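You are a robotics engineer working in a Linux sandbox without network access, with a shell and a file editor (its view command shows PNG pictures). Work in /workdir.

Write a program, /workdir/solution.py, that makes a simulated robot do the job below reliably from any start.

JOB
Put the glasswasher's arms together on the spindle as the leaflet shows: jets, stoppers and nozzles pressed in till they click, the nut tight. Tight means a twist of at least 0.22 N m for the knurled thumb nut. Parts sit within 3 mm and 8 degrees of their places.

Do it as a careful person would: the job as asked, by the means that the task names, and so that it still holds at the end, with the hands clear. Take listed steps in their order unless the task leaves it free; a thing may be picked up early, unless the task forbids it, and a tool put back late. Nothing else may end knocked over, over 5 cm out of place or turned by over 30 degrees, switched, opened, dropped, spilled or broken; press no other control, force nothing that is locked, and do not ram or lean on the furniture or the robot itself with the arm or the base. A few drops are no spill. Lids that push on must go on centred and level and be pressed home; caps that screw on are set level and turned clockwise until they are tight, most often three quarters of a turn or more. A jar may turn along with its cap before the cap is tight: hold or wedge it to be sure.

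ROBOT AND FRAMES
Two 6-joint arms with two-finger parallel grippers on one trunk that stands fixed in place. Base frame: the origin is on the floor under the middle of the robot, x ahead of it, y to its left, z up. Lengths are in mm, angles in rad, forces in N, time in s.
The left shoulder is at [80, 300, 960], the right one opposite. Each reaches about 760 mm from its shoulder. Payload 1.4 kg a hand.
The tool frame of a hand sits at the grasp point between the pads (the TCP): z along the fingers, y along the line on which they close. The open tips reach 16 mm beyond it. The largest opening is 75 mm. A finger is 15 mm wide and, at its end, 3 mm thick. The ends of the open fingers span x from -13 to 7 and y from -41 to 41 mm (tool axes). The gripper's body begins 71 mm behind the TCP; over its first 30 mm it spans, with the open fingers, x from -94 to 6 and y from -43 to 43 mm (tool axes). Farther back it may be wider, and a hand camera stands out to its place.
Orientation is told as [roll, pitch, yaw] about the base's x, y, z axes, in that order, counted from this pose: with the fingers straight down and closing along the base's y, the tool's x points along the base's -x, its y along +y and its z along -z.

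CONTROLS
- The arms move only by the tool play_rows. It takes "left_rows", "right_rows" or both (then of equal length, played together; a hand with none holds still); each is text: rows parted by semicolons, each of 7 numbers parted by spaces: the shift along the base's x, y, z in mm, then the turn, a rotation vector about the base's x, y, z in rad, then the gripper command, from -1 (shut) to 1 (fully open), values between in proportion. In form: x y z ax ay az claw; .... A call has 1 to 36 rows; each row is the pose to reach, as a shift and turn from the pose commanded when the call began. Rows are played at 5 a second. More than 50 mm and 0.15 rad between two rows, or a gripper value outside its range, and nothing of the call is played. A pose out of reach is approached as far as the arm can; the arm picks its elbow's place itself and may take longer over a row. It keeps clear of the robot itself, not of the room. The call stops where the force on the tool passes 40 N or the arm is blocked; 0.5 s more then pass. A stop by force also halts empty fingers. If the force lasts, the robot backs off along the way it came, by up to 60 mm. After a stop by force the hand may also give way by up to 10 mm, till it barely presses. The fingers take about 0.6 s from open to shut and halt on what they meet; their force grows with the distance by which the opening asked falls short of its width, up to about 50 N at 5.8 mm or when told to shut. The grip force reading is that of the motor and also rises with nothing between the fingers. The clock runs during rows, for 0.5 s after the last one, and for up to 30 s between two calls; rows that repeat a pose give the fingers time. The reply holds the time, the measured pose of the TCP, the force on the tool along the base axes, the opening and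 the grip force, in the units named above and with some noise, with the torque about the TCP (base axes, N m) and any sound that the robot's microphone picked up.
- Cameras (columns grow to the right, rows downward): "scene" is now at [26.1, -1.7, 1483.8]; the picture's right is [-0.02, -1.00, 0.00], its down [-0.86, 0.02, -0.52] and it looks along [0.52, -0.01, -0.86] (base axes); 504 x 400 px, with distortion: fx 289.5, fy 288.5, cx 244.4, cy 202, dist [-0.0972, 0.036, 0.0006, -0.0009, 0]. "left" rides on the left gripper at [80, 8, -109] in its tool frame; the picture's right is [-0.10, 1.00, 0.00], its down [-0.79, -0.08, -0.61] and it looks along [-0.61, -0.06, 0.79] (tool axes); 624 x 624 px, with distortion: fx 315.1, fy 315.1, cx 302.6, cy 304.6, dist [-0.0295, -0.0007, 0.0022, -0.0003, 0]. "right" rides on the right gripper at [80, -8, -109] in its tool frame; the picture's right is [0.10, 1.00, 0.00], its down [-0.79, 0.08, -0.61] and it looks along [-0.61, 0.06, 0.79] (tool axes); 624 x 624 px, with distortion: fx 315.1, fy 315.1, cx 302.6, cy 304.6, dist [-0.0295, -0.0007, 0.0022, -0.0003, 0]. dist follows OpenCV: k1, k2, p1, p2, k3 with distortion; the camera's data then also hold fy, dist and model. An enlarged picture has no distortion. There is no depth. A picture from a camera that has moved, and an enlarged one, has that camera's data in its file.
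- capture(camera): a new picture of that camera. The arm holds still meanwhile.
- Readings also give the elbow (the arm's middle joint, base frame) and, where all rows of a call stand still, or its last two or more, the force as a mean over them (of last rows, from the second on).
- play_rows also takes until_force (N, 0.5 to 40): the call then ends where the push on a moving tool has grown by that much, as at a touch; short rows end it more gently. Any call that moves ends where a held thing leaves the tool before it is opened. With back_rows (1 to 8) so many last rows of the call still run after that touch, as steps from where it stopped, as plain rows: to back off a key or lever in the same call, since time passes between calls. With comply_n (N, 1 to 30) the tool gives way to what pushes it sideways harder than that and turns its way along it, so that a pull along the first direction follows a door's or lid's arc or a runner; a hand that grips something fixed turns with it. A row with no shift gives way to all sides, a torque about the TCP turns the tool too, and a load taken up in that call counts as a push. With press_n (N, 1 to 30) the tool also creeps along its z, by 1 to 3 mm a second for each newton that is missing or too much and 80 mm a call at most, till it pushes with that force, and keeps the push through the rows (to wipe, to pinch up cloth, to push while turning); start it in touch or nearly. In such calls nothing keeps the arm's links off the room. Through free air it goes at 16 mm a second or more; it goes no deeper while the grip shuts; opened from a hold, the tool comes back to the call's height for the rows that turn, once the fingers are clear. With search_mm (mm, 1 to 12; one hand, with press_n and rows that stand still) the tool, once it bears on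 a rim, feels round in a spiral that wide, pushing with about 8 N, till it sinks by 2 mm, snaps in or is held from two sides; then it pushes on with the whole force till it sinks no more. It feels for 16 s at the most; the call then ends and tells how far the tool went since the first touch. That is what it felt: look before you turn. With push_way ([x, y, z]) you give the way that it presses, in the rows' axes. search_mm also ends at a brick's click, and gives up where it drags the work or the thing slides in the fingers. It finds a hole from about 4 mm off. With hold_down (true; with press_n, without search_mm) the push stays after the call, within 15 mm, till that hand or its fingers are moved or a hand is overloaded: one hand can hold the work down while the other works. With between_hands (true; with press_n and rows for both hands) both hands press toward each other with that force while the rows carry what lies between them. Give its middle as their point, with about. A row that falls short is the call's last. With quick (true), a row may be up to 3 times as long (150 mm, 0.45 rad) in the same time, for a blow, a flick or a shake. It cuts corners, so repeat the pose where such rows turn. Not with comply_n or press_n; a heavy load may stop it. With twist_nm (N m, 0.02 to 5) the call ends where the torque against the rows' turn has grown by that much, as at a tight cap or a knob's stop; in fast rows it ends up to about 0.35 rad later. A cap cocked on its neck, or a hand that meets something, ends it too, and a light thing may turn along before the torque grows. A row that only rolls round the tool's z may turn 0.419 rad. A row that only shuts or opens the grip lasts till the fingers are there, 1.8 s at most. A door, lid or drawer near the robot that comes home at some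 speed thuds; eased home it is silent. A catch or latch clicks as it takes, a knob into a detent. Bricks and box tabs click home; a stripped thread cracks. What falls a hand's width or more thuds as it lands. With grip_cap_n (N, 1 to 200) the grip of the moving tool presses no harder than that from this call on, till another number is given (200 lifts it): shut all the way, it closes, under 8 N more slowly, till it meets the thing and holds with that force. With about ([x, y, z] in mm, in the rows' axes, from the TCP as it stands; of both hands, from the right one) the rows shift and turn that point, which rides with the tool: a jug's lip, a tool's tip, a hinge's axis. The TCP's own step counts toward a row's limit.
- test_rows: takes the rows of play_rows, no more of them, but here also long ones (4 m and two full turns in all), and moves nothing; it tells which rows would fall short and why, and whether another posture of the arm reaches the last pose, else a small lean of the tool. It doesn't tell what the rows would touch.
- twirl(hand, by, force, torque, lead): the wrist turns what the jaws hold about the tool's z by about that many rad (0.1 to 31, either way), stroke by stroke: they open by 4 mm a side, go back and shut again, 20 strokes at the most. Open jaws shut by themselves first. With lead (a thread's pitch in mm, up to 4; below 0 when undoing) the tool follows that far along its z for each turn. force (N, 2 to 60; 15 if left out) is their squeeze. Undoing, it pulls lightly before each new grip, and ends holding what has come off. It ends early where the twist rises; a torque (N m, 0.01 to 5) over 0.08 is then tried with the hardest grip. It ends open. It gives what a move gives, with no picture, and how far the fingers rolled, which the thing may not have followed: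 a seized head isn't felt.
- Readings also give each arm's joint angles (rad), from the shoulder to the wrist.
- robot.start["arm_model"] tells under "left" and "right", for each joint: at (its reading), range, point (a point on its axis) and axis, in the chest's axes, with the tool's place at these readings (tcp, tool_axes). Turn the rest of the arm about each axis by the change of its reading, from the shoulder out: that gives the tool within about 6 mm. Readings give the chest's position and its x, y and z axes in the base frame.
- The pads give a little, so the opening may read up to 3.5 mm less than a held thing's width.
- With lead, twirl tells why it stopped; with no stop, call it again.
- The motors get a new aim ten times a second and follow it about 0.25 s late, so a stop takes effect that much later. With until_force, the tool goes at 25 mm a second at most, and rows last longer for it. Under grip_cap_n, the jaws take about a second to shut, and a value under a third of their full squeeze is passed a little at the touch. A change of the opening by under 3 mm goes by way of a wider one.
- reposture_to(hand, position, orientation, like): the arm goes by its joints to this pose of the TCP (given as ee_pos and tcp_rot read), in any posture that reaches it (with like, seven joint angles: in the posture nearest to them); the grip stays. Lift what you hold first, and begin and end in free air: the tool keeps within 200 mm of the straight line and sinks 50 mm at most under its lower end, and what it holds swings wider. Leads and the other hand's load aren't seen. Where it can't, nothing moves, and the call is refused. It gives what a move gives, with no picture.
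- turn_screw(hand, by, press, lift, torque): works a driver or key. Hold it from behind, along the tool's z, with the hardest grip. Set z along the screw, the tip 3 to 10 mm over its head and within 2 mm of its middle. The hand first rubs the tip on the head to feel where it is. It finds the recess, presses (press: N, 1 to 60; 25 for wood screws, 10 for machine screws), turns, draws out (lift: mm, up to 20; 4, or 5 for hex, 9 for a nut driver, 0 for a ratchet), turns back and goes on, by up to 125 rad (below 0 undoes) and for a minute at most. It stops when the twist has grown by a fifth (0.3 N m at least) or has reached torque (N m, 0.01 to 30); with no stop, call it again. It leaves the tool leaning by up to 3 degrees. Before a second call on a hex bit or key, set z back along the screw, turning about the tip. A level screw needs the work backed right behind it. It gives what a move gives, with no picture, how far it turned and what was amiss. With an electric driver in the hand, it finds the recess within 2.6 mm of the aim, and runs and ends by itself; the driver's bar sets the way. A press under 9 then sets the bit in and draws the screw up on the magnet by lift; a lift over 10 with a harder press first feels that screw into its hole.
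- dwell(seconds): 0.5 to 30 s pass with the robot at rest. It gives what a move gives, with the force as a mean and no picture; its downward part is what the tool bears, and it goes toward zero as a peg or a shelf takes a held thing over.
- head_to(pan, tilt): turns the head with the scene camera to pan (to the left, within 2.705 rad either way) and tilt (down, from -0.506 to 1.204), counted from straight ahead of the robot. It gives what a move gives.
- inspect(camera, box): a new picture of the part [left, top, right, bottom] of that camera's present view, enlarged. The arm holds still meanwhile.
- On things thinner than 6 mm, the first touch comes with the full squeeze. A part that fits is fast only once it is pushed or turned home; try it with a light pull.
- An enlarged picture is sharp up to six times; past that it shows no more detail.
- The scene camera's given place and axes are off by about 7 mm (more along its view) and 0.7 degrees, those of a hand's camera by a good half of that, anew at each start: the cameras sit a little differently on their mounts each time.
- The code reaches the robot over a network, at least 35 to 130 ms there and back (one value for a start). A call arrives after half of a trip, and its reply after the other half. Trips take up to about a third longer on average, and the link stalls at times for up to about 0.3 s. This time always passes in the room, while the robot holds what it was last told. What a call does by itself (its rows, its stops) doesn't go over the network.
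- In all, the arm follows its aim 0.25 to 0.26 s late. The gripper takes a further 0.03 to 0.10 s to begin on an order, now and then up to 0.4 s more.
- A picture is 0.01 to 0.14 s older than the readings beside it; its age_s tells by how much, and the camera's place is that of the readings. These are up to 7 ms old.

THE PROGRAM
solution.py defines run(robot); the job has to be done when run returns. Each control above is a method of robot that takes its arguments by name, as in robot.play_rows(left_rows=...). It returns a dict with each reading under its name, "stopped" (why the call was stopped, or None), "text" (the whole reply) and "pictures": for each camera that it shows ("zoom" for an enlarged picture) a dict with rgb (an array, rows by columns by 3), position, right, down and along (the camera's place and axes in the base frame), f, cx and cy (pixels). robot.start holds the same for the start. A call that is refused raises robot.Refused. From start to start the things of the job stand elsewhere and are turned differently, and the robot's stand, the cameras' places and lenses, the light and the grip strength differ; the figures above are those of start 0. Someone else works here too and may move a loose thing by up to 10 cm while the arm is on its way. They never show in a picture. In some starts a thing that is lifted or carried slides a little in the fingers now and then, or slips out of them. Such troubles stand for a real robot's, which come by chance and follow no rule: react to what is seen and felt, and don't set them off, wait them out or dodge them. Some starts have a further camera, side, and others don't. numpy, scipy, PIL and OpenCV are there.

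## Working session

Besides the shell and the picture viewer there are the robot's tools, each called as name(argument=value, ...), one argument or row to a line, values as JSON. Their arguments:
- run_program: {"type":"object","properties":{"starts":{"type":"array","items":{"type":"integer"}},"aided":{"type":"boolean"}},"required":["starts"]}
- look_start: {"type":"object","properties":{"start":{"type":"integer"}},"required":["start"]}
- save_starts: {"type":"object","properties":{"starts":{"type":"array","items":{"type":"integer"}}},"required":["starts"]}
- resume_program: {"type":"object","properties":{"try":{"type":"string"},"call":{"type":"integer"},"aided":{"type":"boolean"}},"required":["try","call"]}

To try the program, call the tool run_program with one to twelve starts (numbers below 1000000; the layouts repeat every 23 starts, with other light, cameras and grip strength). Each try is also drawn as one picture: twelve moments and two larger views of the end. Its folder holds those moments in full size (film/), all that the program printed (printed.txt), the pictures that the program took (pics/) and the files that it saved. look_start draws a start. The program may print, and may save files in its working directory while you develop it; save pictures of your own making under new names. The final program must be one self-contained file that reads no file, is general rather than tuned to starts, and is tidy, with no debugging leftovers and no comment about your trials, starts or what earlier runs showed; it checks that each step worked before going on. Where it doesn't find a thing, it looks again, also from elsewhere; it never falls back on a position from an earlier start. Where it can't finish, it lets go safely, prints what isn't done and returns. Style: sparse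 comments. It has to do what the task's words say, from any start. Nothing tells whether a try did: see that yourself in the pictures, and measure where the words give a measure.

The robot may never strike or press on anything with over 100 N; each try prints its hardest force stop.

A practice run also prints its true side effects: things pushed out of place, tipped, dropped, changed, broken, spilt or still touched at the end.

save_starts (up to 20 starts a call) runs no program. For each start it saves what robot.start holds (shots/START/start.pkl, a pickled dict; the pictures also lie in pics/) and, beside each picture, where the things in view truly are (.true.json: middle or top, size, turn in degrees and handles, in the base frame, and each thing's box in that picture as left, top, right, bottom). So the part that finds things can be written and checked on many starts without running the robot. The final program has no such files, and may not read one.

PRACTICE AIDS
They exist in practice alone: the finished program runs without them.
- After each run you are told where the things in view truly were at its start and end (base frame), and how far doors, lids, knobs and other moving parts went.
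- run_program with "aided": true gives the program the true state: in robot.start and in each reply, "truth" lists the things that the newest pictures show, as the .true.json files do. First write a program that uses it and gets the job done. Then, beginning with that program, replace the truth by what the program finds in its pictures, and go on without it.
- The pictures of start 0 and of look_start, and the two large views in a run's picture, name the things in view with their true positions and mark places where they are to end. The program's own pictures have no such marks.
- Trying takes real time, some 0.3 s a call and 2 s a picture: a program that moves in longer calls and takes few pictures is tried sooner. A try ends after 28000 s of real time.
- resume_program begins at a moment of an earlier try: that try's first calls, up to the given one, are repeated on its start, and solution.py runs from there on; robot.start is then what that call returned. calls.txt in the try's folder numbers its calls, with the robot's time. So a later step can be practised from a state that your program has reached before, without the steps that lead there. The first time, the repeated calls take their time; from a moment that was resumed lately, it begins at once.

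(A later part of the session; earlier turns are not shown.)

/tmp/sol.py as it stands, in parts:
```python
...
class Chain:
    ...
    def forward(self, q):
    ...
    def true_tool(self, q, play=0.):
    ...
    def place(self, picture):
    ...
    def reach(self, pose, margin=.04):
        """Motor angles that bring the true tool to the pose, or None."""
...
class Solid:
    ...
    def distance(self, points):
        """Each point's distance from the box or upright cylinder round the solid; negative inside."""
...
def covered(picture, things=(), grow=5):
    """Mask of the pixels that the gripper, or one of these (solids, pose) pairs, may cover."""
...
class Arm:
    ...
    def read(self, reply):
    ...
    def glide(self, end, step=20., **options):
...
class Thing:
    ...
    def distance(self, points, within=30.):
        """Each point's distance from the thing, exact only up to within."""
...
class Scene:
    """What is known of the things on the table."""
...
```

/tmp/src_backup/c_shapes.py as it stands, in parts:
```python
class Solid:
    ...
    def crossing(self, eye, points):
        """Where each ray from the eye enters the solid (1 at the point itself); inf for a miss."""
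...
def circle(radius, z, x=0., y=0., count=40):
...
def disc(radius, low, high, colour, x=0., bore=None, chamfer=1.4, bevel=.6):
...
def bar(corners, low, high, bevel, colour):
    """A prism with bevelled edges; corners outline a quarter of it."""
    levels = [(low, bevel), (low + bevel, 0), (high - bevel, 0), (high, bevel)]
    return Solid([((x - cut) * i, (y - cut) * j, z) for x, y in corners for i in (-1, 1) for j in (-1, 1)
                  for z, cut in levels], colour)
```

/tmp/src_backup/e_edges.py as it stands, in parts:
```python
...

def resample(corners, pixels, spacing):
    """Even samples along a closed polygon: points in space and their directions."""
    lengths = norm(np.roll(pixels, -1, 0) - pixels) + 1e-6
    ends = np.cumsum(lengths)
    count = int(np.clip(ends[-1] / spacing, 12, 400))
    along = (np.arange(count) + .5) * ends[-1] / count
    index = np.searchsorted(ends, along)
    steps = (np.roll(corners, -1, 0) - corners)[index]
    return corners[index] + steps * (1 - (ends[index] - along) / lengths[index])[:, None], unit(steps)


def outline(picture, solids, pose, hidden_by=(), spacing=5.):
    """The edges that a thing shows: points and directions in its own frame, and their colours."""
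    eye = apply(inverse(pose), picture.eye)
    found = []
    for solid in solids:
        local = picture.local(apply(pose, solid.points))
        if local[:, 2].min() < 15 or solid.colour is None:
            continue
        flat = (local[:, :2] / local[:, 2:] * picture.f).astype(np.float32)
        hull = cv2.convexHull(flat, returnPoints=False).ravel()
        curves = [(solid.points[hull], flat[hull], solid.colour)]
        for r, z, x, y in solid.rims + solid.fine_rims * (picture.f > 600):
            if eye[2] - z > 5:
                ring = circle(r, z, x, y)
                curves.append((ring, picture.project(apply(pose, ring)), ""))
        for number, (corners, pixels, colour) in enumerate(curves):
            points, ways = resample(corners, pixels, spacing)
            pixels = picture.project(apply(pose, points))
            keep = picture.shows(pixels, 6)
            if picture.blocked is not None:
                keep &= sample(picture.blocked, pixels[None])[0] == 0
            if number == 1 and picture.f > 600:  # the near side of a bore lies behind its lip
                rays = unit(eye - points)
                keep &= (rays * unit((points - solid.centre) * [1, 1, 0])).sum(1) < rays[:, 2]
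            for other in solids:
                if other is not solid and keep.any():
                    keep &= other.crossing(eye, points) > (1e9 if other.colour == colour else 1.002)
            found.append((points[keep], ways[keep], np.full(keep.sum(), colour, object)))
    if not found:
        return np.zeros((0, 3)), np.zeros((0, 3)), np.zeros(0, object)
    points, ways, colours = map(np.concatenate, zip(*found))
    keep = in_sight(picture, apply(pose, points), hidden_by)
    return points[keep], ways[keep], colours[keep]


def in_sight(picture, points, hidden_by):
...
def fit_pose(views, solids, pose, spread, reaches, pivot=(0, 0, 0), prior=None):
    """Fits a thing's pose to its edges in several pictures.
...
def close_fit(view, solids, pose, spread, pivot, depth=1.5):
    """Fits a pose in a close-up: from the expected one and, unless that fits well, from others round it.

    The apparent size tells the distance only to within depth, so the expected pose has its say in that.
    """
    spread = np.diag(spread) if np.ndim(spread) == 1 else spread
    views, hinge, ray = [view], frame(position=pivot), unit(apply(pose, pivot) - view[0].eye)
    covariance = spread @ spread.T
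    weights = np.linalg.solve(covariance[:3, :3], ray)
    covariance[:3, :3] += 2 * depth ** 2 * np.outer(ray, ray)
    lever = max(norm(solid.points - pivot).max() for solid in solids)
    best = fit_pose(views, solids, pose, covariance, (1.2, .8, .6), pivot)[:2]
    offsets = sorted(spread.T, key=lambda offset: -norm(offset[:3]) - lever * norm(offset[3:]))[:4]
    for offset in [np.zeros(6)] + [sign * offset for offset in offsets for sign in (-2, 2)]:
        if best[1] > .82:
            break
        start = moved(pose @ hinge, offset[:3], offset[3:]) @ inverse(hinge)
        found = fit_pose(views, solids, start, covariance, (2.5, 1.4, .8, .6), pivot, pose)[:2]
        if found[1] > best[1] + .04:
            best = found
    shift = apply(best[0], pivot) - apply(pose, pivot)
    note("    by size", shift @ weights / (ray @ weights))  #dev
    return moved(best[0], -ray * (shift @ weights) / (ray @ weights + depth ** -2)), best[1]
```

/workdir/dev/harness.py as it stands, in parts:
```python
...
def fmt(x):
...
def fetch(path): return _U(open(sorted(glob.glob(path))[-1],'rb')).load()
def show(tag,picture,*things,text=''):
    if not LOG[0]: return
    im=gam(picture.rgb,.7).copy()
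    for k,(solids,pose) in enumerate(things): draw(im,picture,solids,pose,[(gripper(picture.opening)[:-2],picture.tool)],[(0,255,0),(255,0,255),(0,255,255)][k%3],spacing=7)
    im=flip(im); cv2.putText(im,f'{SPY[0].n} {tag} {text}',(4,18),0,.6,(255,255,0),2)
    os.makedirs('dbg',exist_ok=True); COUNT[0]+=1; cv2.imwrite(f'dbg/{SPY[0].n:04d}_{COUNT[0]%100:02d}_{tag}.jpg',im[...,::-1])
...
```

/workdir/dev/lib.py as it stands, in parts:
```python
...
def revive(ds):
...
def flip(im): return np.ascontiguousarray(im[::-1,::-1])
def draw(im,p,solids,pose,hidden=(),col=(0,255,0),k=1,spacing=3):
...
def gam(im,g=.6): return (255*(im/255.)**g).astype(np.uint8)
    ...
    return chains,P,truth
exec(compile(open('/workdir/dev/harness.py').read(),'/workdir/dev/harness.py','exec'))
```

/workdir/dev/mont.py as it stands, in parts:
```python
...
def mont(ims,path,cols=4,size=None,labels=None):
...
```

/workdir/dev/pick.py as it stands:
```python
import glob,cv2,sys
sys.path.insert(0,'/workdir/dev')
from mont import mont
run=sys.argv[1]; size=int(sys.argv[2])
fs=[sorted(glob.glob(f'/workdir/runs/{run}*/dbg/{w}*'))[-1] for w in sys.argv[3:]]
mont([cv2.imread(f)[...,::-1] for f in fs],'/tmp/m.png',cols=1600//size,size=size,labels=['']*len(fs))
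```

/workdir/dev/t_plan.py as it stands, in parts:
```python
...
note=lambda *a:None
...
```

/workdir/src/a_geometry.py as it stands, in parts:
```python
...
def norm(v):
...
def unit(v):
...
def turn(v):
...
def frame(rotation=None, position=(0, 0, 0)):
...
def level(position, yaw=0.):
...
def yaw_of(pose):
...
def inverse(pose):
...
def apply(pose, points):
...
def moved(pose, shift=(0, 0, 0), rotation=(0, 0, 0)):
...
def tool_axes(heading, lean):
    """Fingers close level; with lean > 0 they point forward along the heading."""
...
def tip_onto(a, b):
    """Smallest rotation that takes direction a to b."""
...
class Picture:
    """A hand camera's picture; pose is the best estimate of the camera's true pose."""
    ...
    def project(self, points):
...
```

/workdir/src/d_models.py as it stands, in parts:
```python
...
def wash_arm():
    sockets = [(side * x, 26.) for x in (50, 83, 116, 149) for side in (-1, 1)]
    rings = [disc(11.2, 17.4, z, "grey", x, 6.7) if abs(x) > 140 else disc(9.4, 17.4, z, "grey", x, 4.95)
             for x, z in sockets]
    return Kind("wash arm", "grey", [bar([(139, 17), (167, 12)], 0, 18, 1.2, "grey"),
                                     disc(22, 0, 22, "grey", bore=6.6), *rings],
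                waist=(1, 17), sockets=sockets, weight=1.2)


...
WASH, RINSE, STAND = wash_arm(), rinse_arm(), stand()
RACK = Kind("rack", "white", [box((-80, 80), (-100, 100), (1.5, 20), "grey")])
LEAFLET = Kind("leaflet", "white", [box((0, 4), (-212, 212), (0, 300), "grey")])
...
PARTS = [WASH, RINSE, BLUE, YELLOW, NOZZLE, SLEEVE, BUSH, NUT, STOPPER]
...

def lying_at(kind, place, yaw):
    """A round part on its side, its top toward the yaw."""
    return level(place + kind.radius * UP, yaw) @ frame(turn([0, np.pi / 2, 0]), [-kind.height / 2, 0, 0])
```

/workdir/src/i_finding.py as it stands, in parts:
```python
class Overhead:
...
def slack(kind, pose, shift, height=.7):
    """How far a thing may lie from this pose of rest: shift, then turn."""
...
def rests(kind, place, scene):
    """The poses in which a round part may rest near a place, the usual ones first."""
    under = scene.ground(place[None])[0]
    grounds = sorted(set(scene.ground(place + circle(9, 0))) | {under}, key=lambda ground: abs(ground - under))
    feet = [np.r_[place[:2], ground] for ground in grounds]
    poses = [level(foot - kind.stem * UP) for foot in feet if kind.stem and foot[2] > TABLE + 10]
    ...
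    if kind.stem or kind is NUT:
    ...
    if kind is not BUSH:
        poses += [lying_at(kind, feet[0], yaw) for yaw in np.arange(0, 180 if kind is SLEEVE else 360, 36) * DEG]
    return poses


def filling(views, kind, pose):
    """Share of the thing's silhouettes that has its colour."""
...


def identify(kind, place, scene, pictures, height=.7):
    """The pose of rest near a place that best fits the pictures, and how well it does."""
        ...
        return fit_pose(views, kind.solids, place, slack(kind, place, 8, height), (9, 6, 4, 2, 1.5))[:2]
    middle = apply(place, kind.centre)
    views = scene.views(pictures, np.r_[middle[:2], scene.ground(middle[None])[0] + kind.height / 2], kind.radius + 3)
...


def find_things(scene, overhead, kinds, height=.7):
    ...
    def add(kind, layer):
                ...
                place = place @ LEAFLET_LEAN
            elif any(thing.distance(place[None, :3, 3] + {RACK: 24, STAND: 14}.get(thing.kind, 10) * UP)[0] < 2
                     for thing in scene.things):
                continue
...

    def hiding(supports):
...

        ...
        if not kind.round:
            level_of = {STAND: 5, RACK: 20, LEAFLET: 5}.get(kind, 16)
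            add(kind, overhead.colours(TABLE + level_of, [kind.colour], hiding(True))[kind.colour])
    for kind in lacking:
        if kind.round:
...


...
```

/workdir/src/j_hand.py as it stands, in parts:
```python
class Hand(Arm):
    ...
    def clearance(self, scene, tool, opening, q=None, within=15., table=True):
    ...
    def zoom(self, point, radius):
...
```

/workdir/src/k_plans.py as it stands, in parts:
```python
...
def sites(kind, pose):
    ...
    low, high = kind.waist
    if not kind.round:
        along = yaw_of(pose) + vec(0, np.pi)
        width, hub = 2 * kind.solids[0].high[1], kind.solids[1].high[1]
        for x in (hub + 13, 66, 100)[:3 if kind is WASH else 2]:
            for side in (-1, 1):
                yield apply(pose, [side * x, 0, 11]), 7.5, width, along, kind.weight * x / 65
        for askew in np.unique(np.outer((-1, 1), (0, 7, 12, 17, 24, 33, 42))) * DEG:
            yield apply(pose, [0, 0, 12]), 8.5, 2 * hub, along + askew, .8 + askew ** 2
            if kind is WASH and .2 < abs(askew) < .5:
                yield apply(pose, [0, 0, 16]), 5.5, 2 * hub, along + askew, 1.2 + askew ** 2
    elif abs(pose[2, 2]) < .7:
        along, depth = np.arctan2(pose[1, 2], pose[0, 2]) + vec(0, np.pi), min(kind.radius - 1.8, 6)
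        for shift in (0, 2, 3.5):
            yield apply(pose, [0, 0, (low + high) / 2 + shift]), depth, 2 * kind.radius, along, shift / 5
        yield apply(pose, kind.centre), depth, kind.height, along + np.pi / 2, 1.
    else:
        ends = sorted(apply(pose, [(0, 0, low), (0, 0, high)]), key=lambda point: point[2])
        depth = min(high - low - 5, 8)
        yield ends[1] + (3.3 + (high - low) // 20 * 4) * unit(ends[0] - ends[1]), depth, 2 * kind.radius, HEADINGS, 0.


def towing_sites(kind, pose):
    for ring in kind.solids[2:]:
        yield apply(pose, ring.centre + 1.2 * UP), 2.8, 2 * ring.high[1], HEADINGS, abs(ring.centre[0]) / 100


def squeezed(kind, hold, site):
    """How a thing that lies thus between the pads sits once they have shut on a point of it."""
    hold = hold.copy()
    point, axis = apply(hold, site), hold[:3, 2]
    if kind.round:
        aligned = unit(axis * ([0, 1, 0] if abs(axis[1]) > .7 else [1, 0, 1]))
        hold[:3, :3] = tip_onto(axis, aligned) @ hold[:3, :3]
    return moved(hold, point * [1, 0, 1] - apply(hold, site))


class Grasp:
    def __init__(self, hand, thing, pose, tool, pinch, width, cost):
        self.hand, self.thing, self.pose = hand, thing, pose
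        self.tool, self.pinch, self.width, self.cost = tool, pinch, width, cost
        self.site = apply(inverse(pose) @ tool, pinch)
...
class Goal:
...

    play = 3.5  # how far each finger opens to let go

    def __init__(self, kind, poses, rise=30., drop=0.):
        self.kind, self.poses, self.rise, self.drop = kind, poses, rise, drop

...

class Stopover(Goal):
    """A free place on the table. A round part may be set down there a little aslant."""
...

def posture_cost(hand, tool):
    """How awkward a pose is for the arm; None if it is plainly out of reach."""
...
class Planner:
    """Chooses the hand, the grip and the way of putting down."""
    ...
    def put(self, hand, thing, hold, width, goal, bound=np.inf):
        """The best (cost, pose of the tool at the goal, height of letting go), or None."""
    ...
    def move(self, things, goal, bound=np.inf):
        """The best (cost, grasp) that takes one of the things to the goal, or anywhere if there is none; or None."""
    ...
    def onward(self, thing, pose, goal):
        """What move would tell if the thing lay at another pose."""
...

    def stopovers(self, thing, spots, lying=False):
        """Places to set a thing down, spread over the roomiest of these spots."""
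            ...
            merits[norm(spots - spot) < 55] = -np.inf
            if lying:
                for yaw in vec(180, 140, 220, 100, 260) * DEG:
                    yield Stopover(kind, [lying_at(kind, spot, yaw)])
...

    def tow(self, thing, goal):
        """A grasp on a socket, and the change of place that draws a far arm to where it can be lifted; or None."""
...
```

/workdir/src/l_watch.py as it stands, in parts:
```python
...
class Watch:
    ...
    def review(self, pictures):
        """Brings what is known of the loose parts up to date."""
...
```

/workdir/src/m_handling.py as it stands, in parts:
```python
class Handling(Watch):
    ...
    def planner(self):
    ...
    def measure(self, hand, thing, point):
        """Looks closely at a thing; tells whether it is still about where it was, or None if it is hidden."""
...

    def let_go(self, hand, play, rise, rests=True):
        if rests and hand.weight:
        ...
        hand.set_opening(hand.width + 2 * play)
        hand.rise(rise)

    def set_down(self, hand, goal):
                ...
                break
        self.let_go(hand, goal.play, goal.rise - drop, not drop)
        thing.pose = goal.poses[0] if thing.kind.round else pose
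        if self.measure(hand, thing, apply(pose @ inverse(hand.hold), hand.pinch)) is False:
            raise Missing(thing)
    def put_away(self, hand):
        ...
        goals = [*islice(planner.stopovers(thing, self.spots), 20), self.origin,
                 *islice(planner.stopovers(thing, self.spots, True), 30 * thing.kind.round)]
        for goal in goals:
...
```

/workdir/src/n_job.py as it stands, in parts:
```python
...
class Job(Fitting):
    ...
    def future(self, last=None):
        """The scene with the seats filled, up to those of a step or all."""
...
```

View /tmp/m.png

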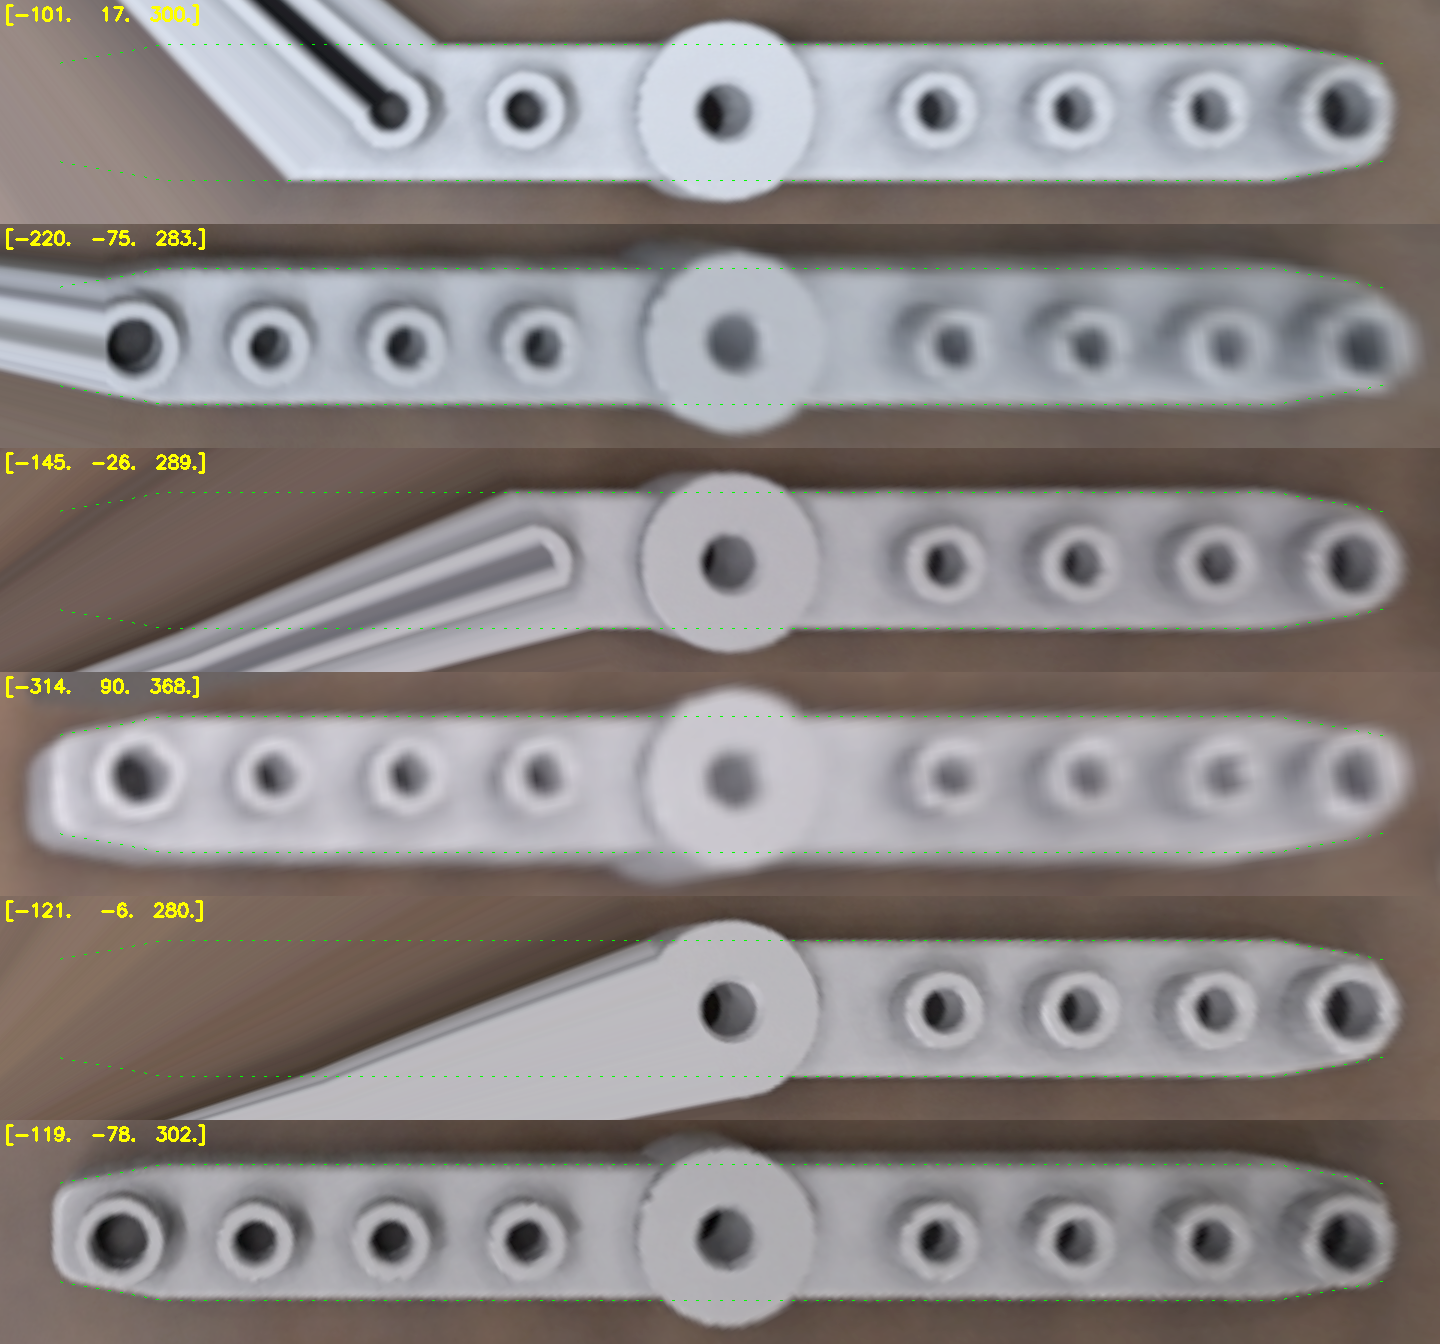

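```bash
cd /workdir; python dev/pick.py 034 780 0079 0084
```

```text
(no output)
```

View /tmp/m.png

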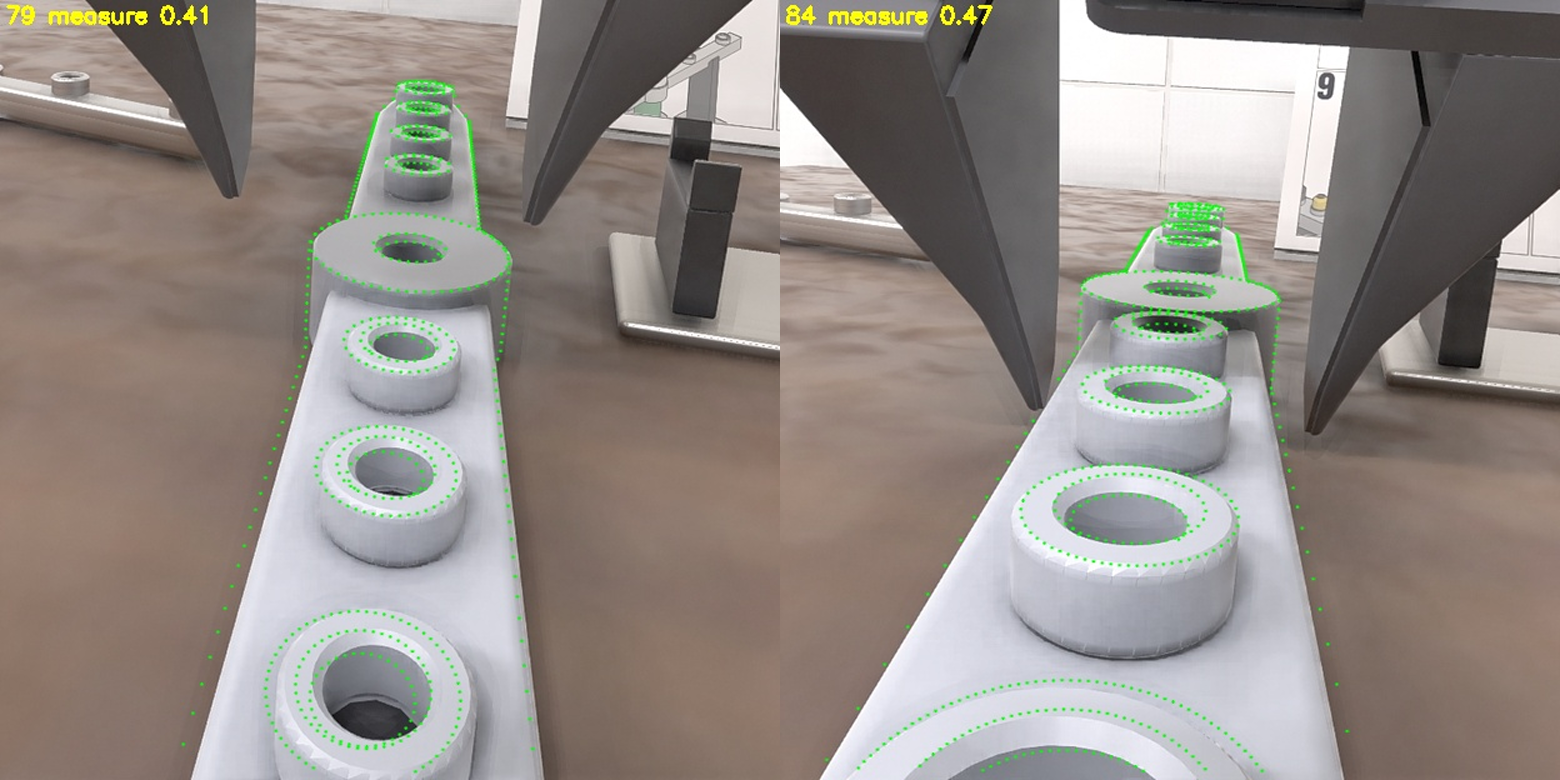

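```bash
cd /workdir; df -h /workdir | tail -1; python - <<'EOF'
def sub(f,a,b,c=1):
    s=open(f).read(); assert a in s,(f,a); open(f,'w').write(s.replace(a,b,c))
s=open('src/e_edges.py').read()
a=s.index('def resample'); b=s.index('def outline')
s=s[:a]+'''def resample(picture, corners, spacing):
    """Samples along a closed polygon, evenly spaced in the picture: points in space and their directions.

    The corners are given in the camera's axes, and so are the results.
    """
    pixels = corners[:, :2] / corners[:, 2:] * picture.f
    lengths = norm(np.roll(pixels, -1, 0) - pixels) + 1e-6
    ends = np.cumsum(lengths)
    count = int(np.clip(ends[-1] / spacing, 12, 1500))
    along = (np.arange(count) + .5) * ends[-1] / count
    index = np.searchsorted(ends, along)
    first, last = corners[index], np.roll(corners, -1, 0)[index]
    left = (ends[index] - along) / lengths[index]
    share = (1 - left) * first[:, 2] / ((1 - left) * first[:, 2] + left * last[:, 2])
    return first + (last - first) * share[:, None], unit(last - first)


def in_front(points, depth=25.):
    """Corners of the part of a convex solid that lies beyond a depth."""
    ahead, behind = points[points[:, 2] >= depth], points[points[:, 2] < depth, None]
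    cuts = behind + (ahead - behind) * (depth - behind[..., 2:]) / (ahead[:, 2:] - behind[..., 2:])
    return np.vstack([ahead, cuts.reshape(-1, 3)])


'''+s[b:]
a=s.index('    eye = apply(inverse(pose), picture.eye)\n    found'); b=s.index('            pixels = picture.project(apply(pose, points))\n            keep')
s=s[:a]+'''    camera = inverse(pose) @ picture.pose
    eye, back, found = camera[:3, 3], inverse(camera), []
    for solid in solids:
        local = in_front(apply(back, solid.points))
        if len(local) < 4 or solid.colour is None:
            continue
        hull = cv2.convexHull((local[:, :2] / local[:, 2:] * picture.f).astype(np.float32), returnPoints=False).ravel()
        curves = [(local[hull], solid.colour)]
        for r, z, x, y in solid.rims + solid.fine_rims * (picture.f > 600):
            ring = apply(back, circle(r, z, x, y))
            if eye[2] - z > max(5, .08 * norm(ring[0])) and ring[:, 2].min() > 25:
                curves.append((ring, ""))
        for number, (corners, colour) in enumerate(curves):
            points, ways = resample(picture, corners, spacing)
            points, ways = apply(camera, points), ways @ camera[:3, :3].T
'''+s[b:]
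s=s.replace('''            for other in solids:
                if other is not solid and keep.any():
                    keep &= other.crossing(eye, points) > (1e9 if other.colour == colour else 1.002)
            found.append((points[keep], ways[keep], np.full(keep.sum(), colour, object)))
    if not found:
        return np.zeros((0, 3)), np.zeros((0, 3)), np.zeros(0, object)
    points, ways, colours = map(np.concatenate, zip(*found))
    keep = in_sight(picture, apply(pose, points), hidden_by)
    return''','''            found.append((points[keep], ways[keep], np.full(keep.sum(), colour, object), np.full(keep.sum(), solid)))
    if not found:
        return np.zeros((0, 3)), np.zeros((0, 3)), np.zeros(0, object)
    points, ways, colours, owners = map(np.concatenate, zip(*found))
    keep = in_sight(picture, apply(pose, points), hidden_by)
    for solid in solids:
        keep &= (owners == solid) | (solid.crossing(eye, points) > np.where(colours == solid.colour, 1e9, 1.002))
    return''')
open('src/e_edges.py','w').write(s)
sub('src/c_shapes.py','''    """A prism with bevelled edges; corners outline a quarter of it."""
    levels = [(low, bevel), (low + bevel, 0), (high - bevel, 0), (high, bevel)]
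''','''    """A prism with rounded edges; corners outline a quarter of it."""
    levels = [(end + way * bevel * rise, bevel * cut) for end, way in ((low, 1), (high, -1))
              for rise, cut in ((0, 1), (.29, .29), (1, 0))]
''')
sub('dev/harness.py','''    im=gam(picture.rgb,.7).copy()
''','''    im=gam(picture.rgb,.7).copy(); os.makedirs('dbg',exist_ok=True)
    with open('dbg/meta.pkl','ab') as f: pickle.dump((SPY[0].n,tag,{k:v for k,v in picture.__dict__.items() if k not in('rgb','blocked')},[(next((k.name for k in FIXTURES+PARTS if k.solids is s),None),p) for s,p in things]),f)
''')
EOF
cat >> dev/lib.py <<'EOF'
def from_json(job,path,opening):
    import json
    d=json.load(open(path+'.json')); d['rgb']=cv2.imread(path+'.png')[...,::-1].copy()
    return d
def metas(run):
    import json
    J=[(f[:-5],json.load(open(f))) for f in sorted(glob.glob(run+'/pics/*zoom.json'))]; out=[]; f=open(run+'/dbg/meta.pkl','rb')
    while True:
        try: n,tag,d,th=pickle.load(f)
        except EOFError: return out
        p=revive([d])[0]; p.path=min(J,key=lambda j:norm(p.read[:3,3]-j[1]['position'])+abs(p.f-j[1]['f'])+99*norm(p.read[:3,2]-j[1]['along']))[0]+'.png'; out.append((n,tag,p,th))
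def load(p): p.rgb=cv2.imread(p.path)[...,::-1].copy(); return p
EOF
cat > /tmp/d7.py <<'EOF'
exec(open('/workdir/dev/lib.py').read())
job=fetch('runs/034_start0/keep/0075_step.pkl'); h=job.hands[0]; wash=job.scene.of(WASH)[0]
views=[]
for n,op in (('102',48),('108',48)):
    d=from_json(job,f'runs/034_start0/pics/{n}_zoom',op); p=Picture(d,'right',None,0.,op)
    mount=inverse(h.chain.forward(h.lens.joints))@h.lens.read
    m=mount.copy(); m[:3,:3]=mount[:3,:3]
    # zoom is turned: recover tool from position and the logged tool pose
    tool=frame(tool_axes(8*DEG,38*DEG),vec(456,146,800 if n=='102' else 760)); q=h.chain.reach(tool); cam=h.chain.forward(q)@mount
    print(gap(p.read,cam))
    true=h.chain.true_tool(q)@inverse(h.lens.tool)@h.lens.pose
    p.pose=true@inverse(cam)@p.read; p.tool=tool; p.white=h.lens.white; p.blocked=covered(p,(),8); views.append(p)
def model(rb,r,bev,ch,bore,hb=.6):
    sockets=WASH.sockets
    rings=[disc(11.2 if abs(x)>140 else r,17.4,z,'grey',x,6.7 if abs(x)>140 else bore,ch,bev) for x,z in sockets]
    return [bar([(139,17),(167,12)],0,18,rb,'grey'),disc(22,0,22,'grey',bore=6.6,bevel=hb),*rings]
def score(*a):
    S=model(*a); out=[]
    for p in views:
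        pose,share,_=fit_pose([(p,[])],S,wash.pose,vec(3,3,3,.02,.01,.02),(3,2,1.2,.8,.6),WASH.centre); out.append(share)
    return np.array(out),pose
base=[2.5,9.4,.6,1.4,4.95]
for i,vals in enumerate([(1.2,2,3,4,5),(9.2,9.4,9.6),(.6,1,1.4,1.8),(1,1.2,1.4,1.7),(4.8,4.95,5.1)]):
    res=[]
    for v in vals:
        a=list(base); a[i]=v; res.append(score(*a)[0])
    print(i,vals,np.array(res).T.round(2).tolist()); base[i]=vals[np.argmax(np.sum(res,1))]
print(base); S=model(*base); ims=[]
for p in views:
    t=time.time(); pose,share=close_fit((p,[]),S,wash.pose,slack(WASH,wash.pose,1.2),WASH.centre); print(share,gap(pose,wash.pose),time.time()-t)
    ims.append(flip(draw(gam(p.rgb,.7).copy(),p,S,pose,spacing=7)))
mont(ims,'/tmp/m.png',cols=2,size=780,labels=['',''])
EOF
python /tmp/d7.py
```

```text
/dev/vda        252G  3.3G   78G   4% /
[-5.02  2.8   2.59  0.    0.    0.01]
[ 1.71 -0.84  1.11 -0.    0.   -0.  ]
0 (1.2, 2, 3, 4, 5) [[0.6, 0.64, 0.66, 0.62, 0.55], [0.46, 0.53, 0.59, 0.55, 0.5]]
1 (9.2, 9.4, 9.6) [[0.66, 0.66, 0.65], [0.57, 0.59, 0.61]]
2 (0.6, 1, 1.4, 1.8) [[0.65, 0.63, 0.57, 0.55], [0.61, 0.55, 0.55, 0.55]]
3 (1, 1.2, 1.4, 1.7) [[0.68, 0.69, 0.65, 0.6], [0.6, 0.61, 0.61, 0.55]]
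4 (4.8, 4.95, 5.1) [[0.67, 0.69, 0.66], [0.61, 0.61, 0.6]]
[3, 9.6, 0.6, 1.2, 4.95]
[0 c15]     by size 0.72
0.6847033084507437 [ 0.49 -0.97  0.01  0.    0.   -0.  ] 2.143329381942749
[0 c17]     by size 0.56
0.5702663578375494 [ 0.17 -0.11 -0.1   0.    0.   -0.  ] 2.073380947113037
```

View /tmp/m.png

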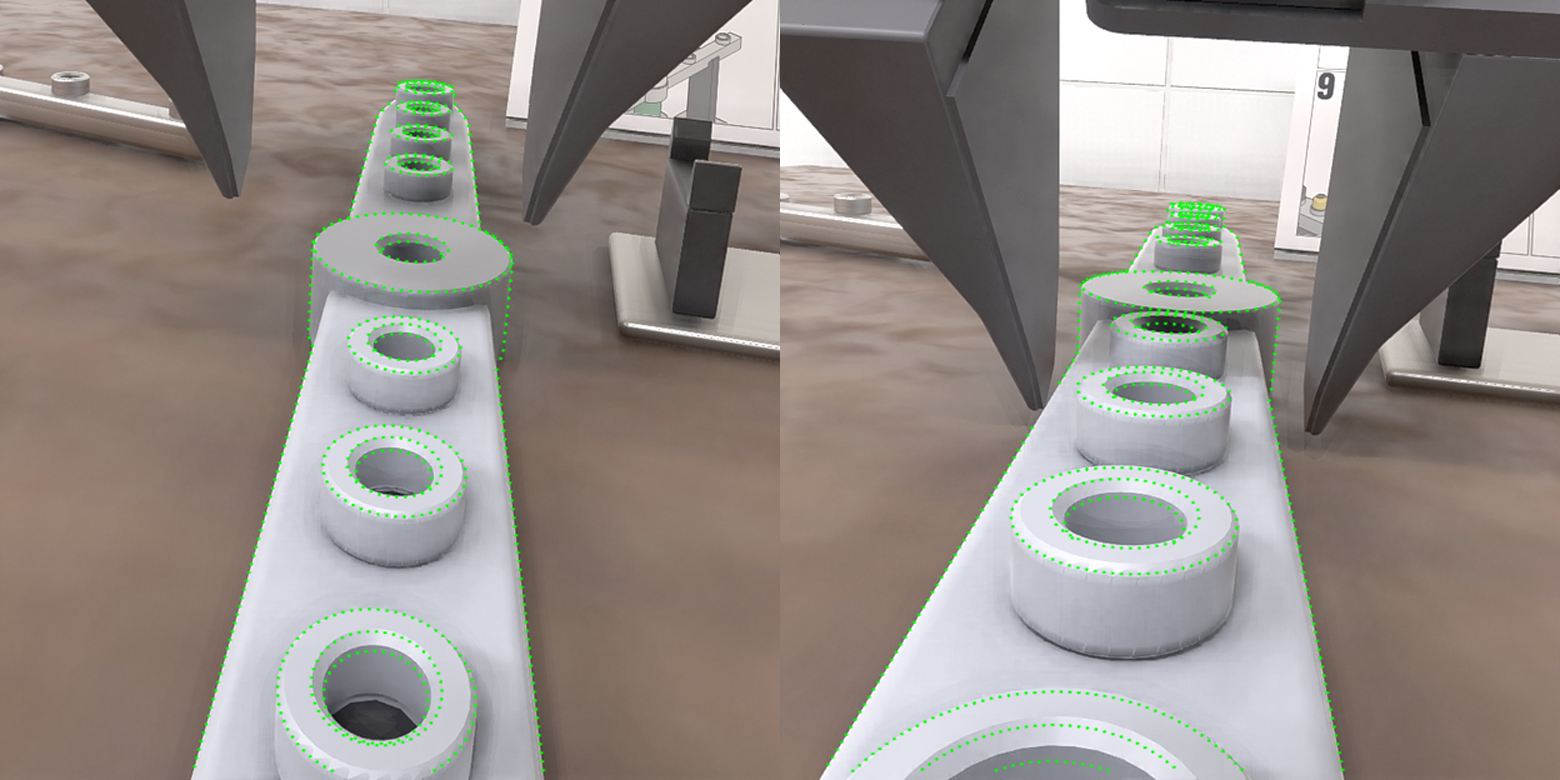

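```bash
cd /workdir; python - <<'EOF'
def sub(f,a,b,c=1):
    s=open(f).read(); assert a in s,(f,a); open(f,'w').write(s.replace(a,b,c))
def between(f,a,b,new):
    s=open(f).read(); i=s.index(a); j=s.index(b,i); open(f,'w').write(s[:i]+new+s[j:])
sub('src/d_models.py','''    rings = [disc(11.2, 17.4, z, "grey", x, 6.7) if abs(x) > 140 else disc(9.4, 17.4, z, "grey", x, 4.95)
''','''    rings = [disc(11.2, 17.4, z, "grey", x, 6.7, 1.2) if abs(x) > 140 else disc(9.5, 17.4, z, "grey", x, 4.95, 1.2)
''')
sub('src/d_models.py','0, 18, 1.2, "grey")','0, 18, 3, "grey")')
sub('src/d_models.py','''def lying_at(kind, place, yaw):
    """A round part on its side, its top toward the yaw."""
    return level(place + kind.radius * UP, yaw) @ frame(turn([0, np.pi / 2, 0]), [-kind.height / 2, 0, 0])
''','''def resting(kind, place, yaw, pitch=0., roll=0.):
    """The pose of a thing thus turned whose middle is over a place and whose lowest point is level with it."""
    axes = turn(yaw * UP) @ turn([0, pitch, 0]) @ turn([roll, 0, 0])
    return frame(axes, place - np.r_[(axes @ kind.centre)[:2], (kind.skin @ axes[2]).min()])
''')
sub('src/i_finding.py','lying_at(kind, feet[0], yaw)','resting(kind, feet[0], yaw, np.pi / 2)')
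between('src/i_finding.py','def filling(','def filling(','''def tumbles(kind, place, scene):
    """The poses in which an arm may lie along a level pose: any side up, on the table or propped on other things."""
    foot, yaw = np.r_[apply(place, kind.centre)[:2], TABLE], yaw_of(place)
    poses = [resting(kind, foot, yaw, roll=roll * DEG) for roll in (0, 180, 90, -90)]

    def propped(pitch):
        pose = resting(kind, foot, yaw, pitch)
        points = apply(pose, np.linspace((-kind.half[0], 0, 8), (kind.half[0], 0, 8), 60))
        lift = next((lift for lift in range(0, 110, 4) if scene.clearance(points + lift * UP, table=False) > 6), 110)
        return pose[2, 3] + lift, pitch, lift

    _, pitch, lift = min(map(propped, np.arange(-30, 31, 3) * DEG))
    if pitch or lift:
        poses += [resting(kind, foot + lift * UP, yaw, pitch, roll * DEG) for roll in (0, 180, 90, -90)]
    return poses


''')
between('src/i_finding.py','def identify(','    middle = apply(place','''def identify_long(kind, place, scene, pictures, height):
    views = scene.views(pictures, apply(place, kind.centre), kind.radius * .7, 8)
    best = fit_pose(views, kind.solids, place, slack(kind, place, 8, height), (9, 6, 4, 2, 1.5))[:2]
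    if kind in PARTS and best[1] < .56 and height < 3:
        spread = vec(8, 8, 8, 0, 0, 0) * np.eye(6)
        spread[3:, 3:] = level((0, 0, 0), yaw_of(place))[:3, :3] * vec(.25, .06, .06)
        for start in tumbles(kind, place, scene):
            pose, share, _ = fit_pose(views, kind.solids, start, spread @ spread.T, (12, 8, 5, 3, 2, 1.5), kind.centre)
            note("  tumble", Thing(kind, start), "->", Thing(kind, pose), share)  #dev
            if share > best[1] + .02:
                best = pose, share
    return best


def identify(kind, place, scene, pictures, height=.7):
    """The pose of rest near a place that best fits the pictures, and how well it does."""
    if not kind.round:
        return identify_long(kind, place, scene, pictures, height)
''')
sub('src/i_finding.py','''            level_of = {STAND: 5, RACK: 20, LEAFLET: 5}.get(kind, 16)
            add(kind, overhead.colours(TABLE + level_of, [kind.colour], hiding(True))[kind.colour])
''','''            for top in {STAND: [5], RACK: [20], LEAFLET: [5]}.get(kind, [16, 40, 70] if height < 3 else [16]):
                if not scene.of(kind):
                    add(kind, overhead.colours(TABLE + top, [kind.colour], hiding(top < 30))[kind.colour])
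''')
sub('src/i_finding.py','''            elif any(thing.distance(place[None, :3, 3] + {RACK: 24, STAND: 14}.get(thing.kind, 10) * UP)[0] < 2
                     for thing in scene.things):''','''            elif any(thing.distance(place[None, :3, 3] + {RACK: 24, STAND: 14}.get(thing.kind, 10) * UP)[0] < 2
                     for thing in scene.things if kind.round or thing.kind is not STAND):''')
between('src/e_edges.py','    for offset in [np.zeros(6)]','    shift = apply(best[0]','''    for offset in [np.zeros(6)] + [sign * offset for offset in offsets for sign in (-2, 2)]:
        start = moved(pose @ hinge, offset[:3], offset[3:]) @ inverse(hinge)
        found = fit_pose(views, solids, start, covariance, (2.5, 1.4, .8, .6), pivot, pose)[:2]
        agreed = abs(found[1] - best[1]) < .02 and norm(gap(found[0] @ hinge, best[0] @ hinge)[:3]) < .4
        if found[1] > best[1] + .04:
            best = found
        if best[1] > (.6 if agreed else .82):
            break
''')
sub('src/e_edges.py','''    note("    by size", shift @ weights / (ray @ weights))  #dev
''','')
between('src/k_plans.py','    if not kind.round:\n        along','        for askew in','''    if not kind.round and not abs(pose[2, 2]) > .7:
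        hub = kind.solids[1]
        yield apply(pose, hub.centre) + (hub.high[1] - 9) * UP, 6, hub.high[2], yaw_of(pose) + vec(0, np.pi), 0.
    elif not kind.round:
        along = yaw_of(pose) + vec(0, np.pi)
        width, hub = 2 * kind.solids[0].high[1], kind.solids[1].high[1]
        height, depth = (11, 7.5) if pose[2, 2] > 0 else (kind.solids[0].low[2] + 6.5, 4)
        for x in (hub + 13, 66, 100)[:3 if kind is WASH else 2]:
            for side in (-1, 1):
                yield apply(pose, [side * x, 0, height]), depth, width, along, kind.weight * x / 65
''')
sub('src/k_plans.py','''            yield apply(pose, [0, 0, 12]), 8.5, 2 * hub, along + askew, .8 + askew ** 2
            if kind is WASH and .2 < abs(askew) < .5:''','''            yield apply(pose, [0, 0, height + 1]), depth + 1, 2 * hub, along + askew, .8 + askew ** 2
            if kind is WASH and .2 < abs(askew) < .5 and pose[2, 2] > 0:''')
sub('src/k_plans.py','''    if kind.round:
        aligned = unit(axis * ([0, 1, 0] if abs(axis[1]) > .7 else [1, 0, 1]))
        hold[:3, :3] = tip_onto(axis, aligned) @ hold[:3, :3]
''','''    hold[:3, :3] = tip_onto(axis, unit(axis * ([0, 1, 0] if abs(axis[1]) > .7 else [1, 0, 1]))) @ hold[:3, :3]
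''')
sub('src/k_plans.py','''    play = 3.5  # how far each finger opens to let go
''','''    play = 3.5  # how far each finger opens to let go
    retreat = 0.  # how far the fingers then draw back before they rise
''')
sub('src/k_plans.py','''def posture_cost(''','''class Rollover(Goal):
    """A free place where an arm is set down on edge, so that it tips on by a quarter turn."""

    play, retreat = 2.5, 30.


def posture_cost(''')
between('src/k_plans.py','            if lying:\n','    def tow(','''            if not kind.round:
                rolls = {"upright": [0], "lying": [110, -110] if thing.pose[2, 2] < -.7 else [28, -28]}[way]
                for yaw in vec(0, 25, -25, 50, -50, 75, -75, 90) * DEG:
                    if others.clearance(apply(level(spot, yaw), kind.skin), table=False) > 10:
                        poses = [resting(kind, spot, yaw + end, roll=roll * DEG) for end in (0, np.pi) for roll in rolls]
                        yield (Stopover if way == "upright" else Rollover)(kind, poses)
            elif way == "upright":
                yield Stopover(kind, [level(spot)])
            else:
                for yaw in vec(0, 180, 40, -40, 140, -140, 90, -90) * DEG:
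                    yield Stopover(kind, [resting(kind, spot, yaw, np.pi / 2)])

    def relay(self, thing, goal, spots, future):
        """The best (cost, grasp, stopover) that brings a thing nearer to its goal; or None.

        The stopover stays clear of what the future scene holds. A part may be laid down there for the sake
        of a steeper grasp, or so that it can be stood up next time. An overturned arm is rolled on.
        """
        if self.move([thing], None) is None:
            return None
        kind, later = thing.kind, Planner(self.hands, future)
        if kind.round:
            ways = [("upright", True, 14), ("lying", True, 32)] + [("lying", False, 32)] * (not thing.upright)
        else:
            ways = [("upright", True, 40)] if thing.pose[2, 2] > .7 else [("lying", False, 60)]
        for way, direct, count in ways:
            found = []
            for stopover in islice((later if kind.round else self).stopovers(thing, spots, way), count):
                if first := self.move([thing], stopover):
                    rest = stopover.poses[0]
                    spot = np.r_[apply(rest, kind.centre)[:2], TABLE]
                    if direct:
                        second = (self if goal else later).onward(thing, rest, goal)
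                    else:
                        second = self.onward(thing, rest, Stopover(kind, [level(spot)])) if kind.round else [0.]
                    if second:
                        found.append((first[0] + second[0], first[1], stopover))
                if len(found) == 4:
                    break
            if found:
                return min(found, key=lambda option: option[0])
        return None

''')
sub('src/k_plans.py','def stopovers(self, thing, spots, lying=False):','def stopovers(self, thing, spots, way="upright"):')
sub('src/m_handling.py','planner.stopovers(thing, self.spots, True)','planner.stopovers(thing, self.spots, "lying")')
sub('src/m_handling.py','''    def let_go(self, hand, play, rise, rests=True):''','''    def let_go(self, hand, play, rise, rests=True, retreat=0.):''')
sub('src/m_handling.py','''        hand.rise(rise)
''','''        if retreat:
            hand.glide(moved(hand.pose, -retreat * hand.pose[:3, 2]), 6.)
        hand.rise(rise)
''')
sub('src/m_handling.py','''goal.rise - drop, not drop)
        thing.pose = goal.poses[0] if thing.kind.round else pose
        if self.measure(hand, thing, apply(pose @ inverse(hand.hold), hand.pinch)) is False:''','''goal.rise - drop, not drop, goal.retreat)
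        thing.pose = goal.poses[0] if thing.kind.round else pose
        if goal.retreat or self.measure(hand, thing, apply(pose @ inverse(hand.hold), hand.pinch)) is False:''')
EOF
cat > /tmp/d8.py <<'EOF'
exec(open('/workdir/dev/lib.py').read())
job,P=fetch('runs/034_start0/keep/0109_review.pkl')
t=time.time(); job.review(P); print(time.time()-t)
w=job.scene.of(WASH)[0]; ims=[]
for p,_ in Scene([]).views(P,w.middle,100,3): ims.append(flip(draw(gam(p.rgb,.7).copy(),p,WASH.solids,w.pose)))
mont(ims,'/tmp/m.png',cols=3,size=520,labels=['']*len(ims))
t=time.time(); pl=job.planner(); print(pl.move([w],job.steps[1][0].goal),time.time()-t)
plan=pl.relay(w,job.steps[1][0].goal,job.spots,job.future()); print(time.time()-t)
if plan:
    c,g,so=plan; put=pl.put(g.hand,w,g.hold,g.width,so); print(c,g.hand.side,fmt(g.tool),g.site,so.poses[0],put,g.hand.chain.reach(put[1]))
EOF
python /tmp/d8.py; python dev/t_plan.py runs/033_start3
```

```text
[0 c12]   tumble wash arm@[485. 210. 740.] yaw3.0 tilt0.0 -> wash arm@[480.3 208.8 750.9] yaw2.6 tilt8.5 0.35
[0 c13]   tumble wash arm@[485. 210. 766.] yaw3.0 tilt180.0 -> wash arm@[482.2 204.6 768.3] yaw2.8 tilt162.8 0.69
[0 c13]   tumble wash arm@[484.3 223.  761.7] yaw3.0 tilt90.0 -> wash arm@[482.5 222.6 757.8] yaw2.8 tilt98.3 0.33
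[0 c14]   tumble wash arm@[485.7 197.  762. ] yaw3.0 tilt90.0 -> wash arm@[482.9 196.7 758.9] yaw3.2 tilt65.4 0.24
[0 c14] review wash arm@[482.2 204.6 768.3] yaw2.8 tilt162.8 0.69 lacking []
12.33144235610962
None 0.3342604637145996
57.14016795158386
4.98147505484775 left T[515.1 208.1 774.2] h3 l-0 [35.   0.   6.5] [[  0.64  -0.26  -0.72 369.36]
 [ -0.77  -0.22  -0.6  217.85]
 [  0.     0.94  -0.34 767.74]
 [  0.     0.     0.     1.  ]] (np.float64(4.3199028169005995), array([[ -0.64,   0.26,   0.72, 367.92],
       [  0.77,   0.22,   0.6 , 173.51],
       [  0.  ,   0.94,  -0.34, 769.87],
       [  0.  ,   0.  ,   0.  ,   1.  ]]), np.float64(0.0)) [0.87 0.88 2.04 0.22 2.75 0.07]
033_start3 stand[589.   4.] 67s max27s bush:l38d18 RELAY-blue:r22 wash:l45(3.3) blue:r30 blue:l30 blue:r30 blue:r45 yellow:r22 yellow:l22 stopper:r22 RELAY-stopper:r30 stopper:l22 sleeve:l38 rinse:l38 bush:l38 nut:r38 [r42 span80] nozzle:l30 nozzle:r49 nozzle:r38 RELAY-nozzle:r49(3.2)lying nozzle:r-28(4.0)
```

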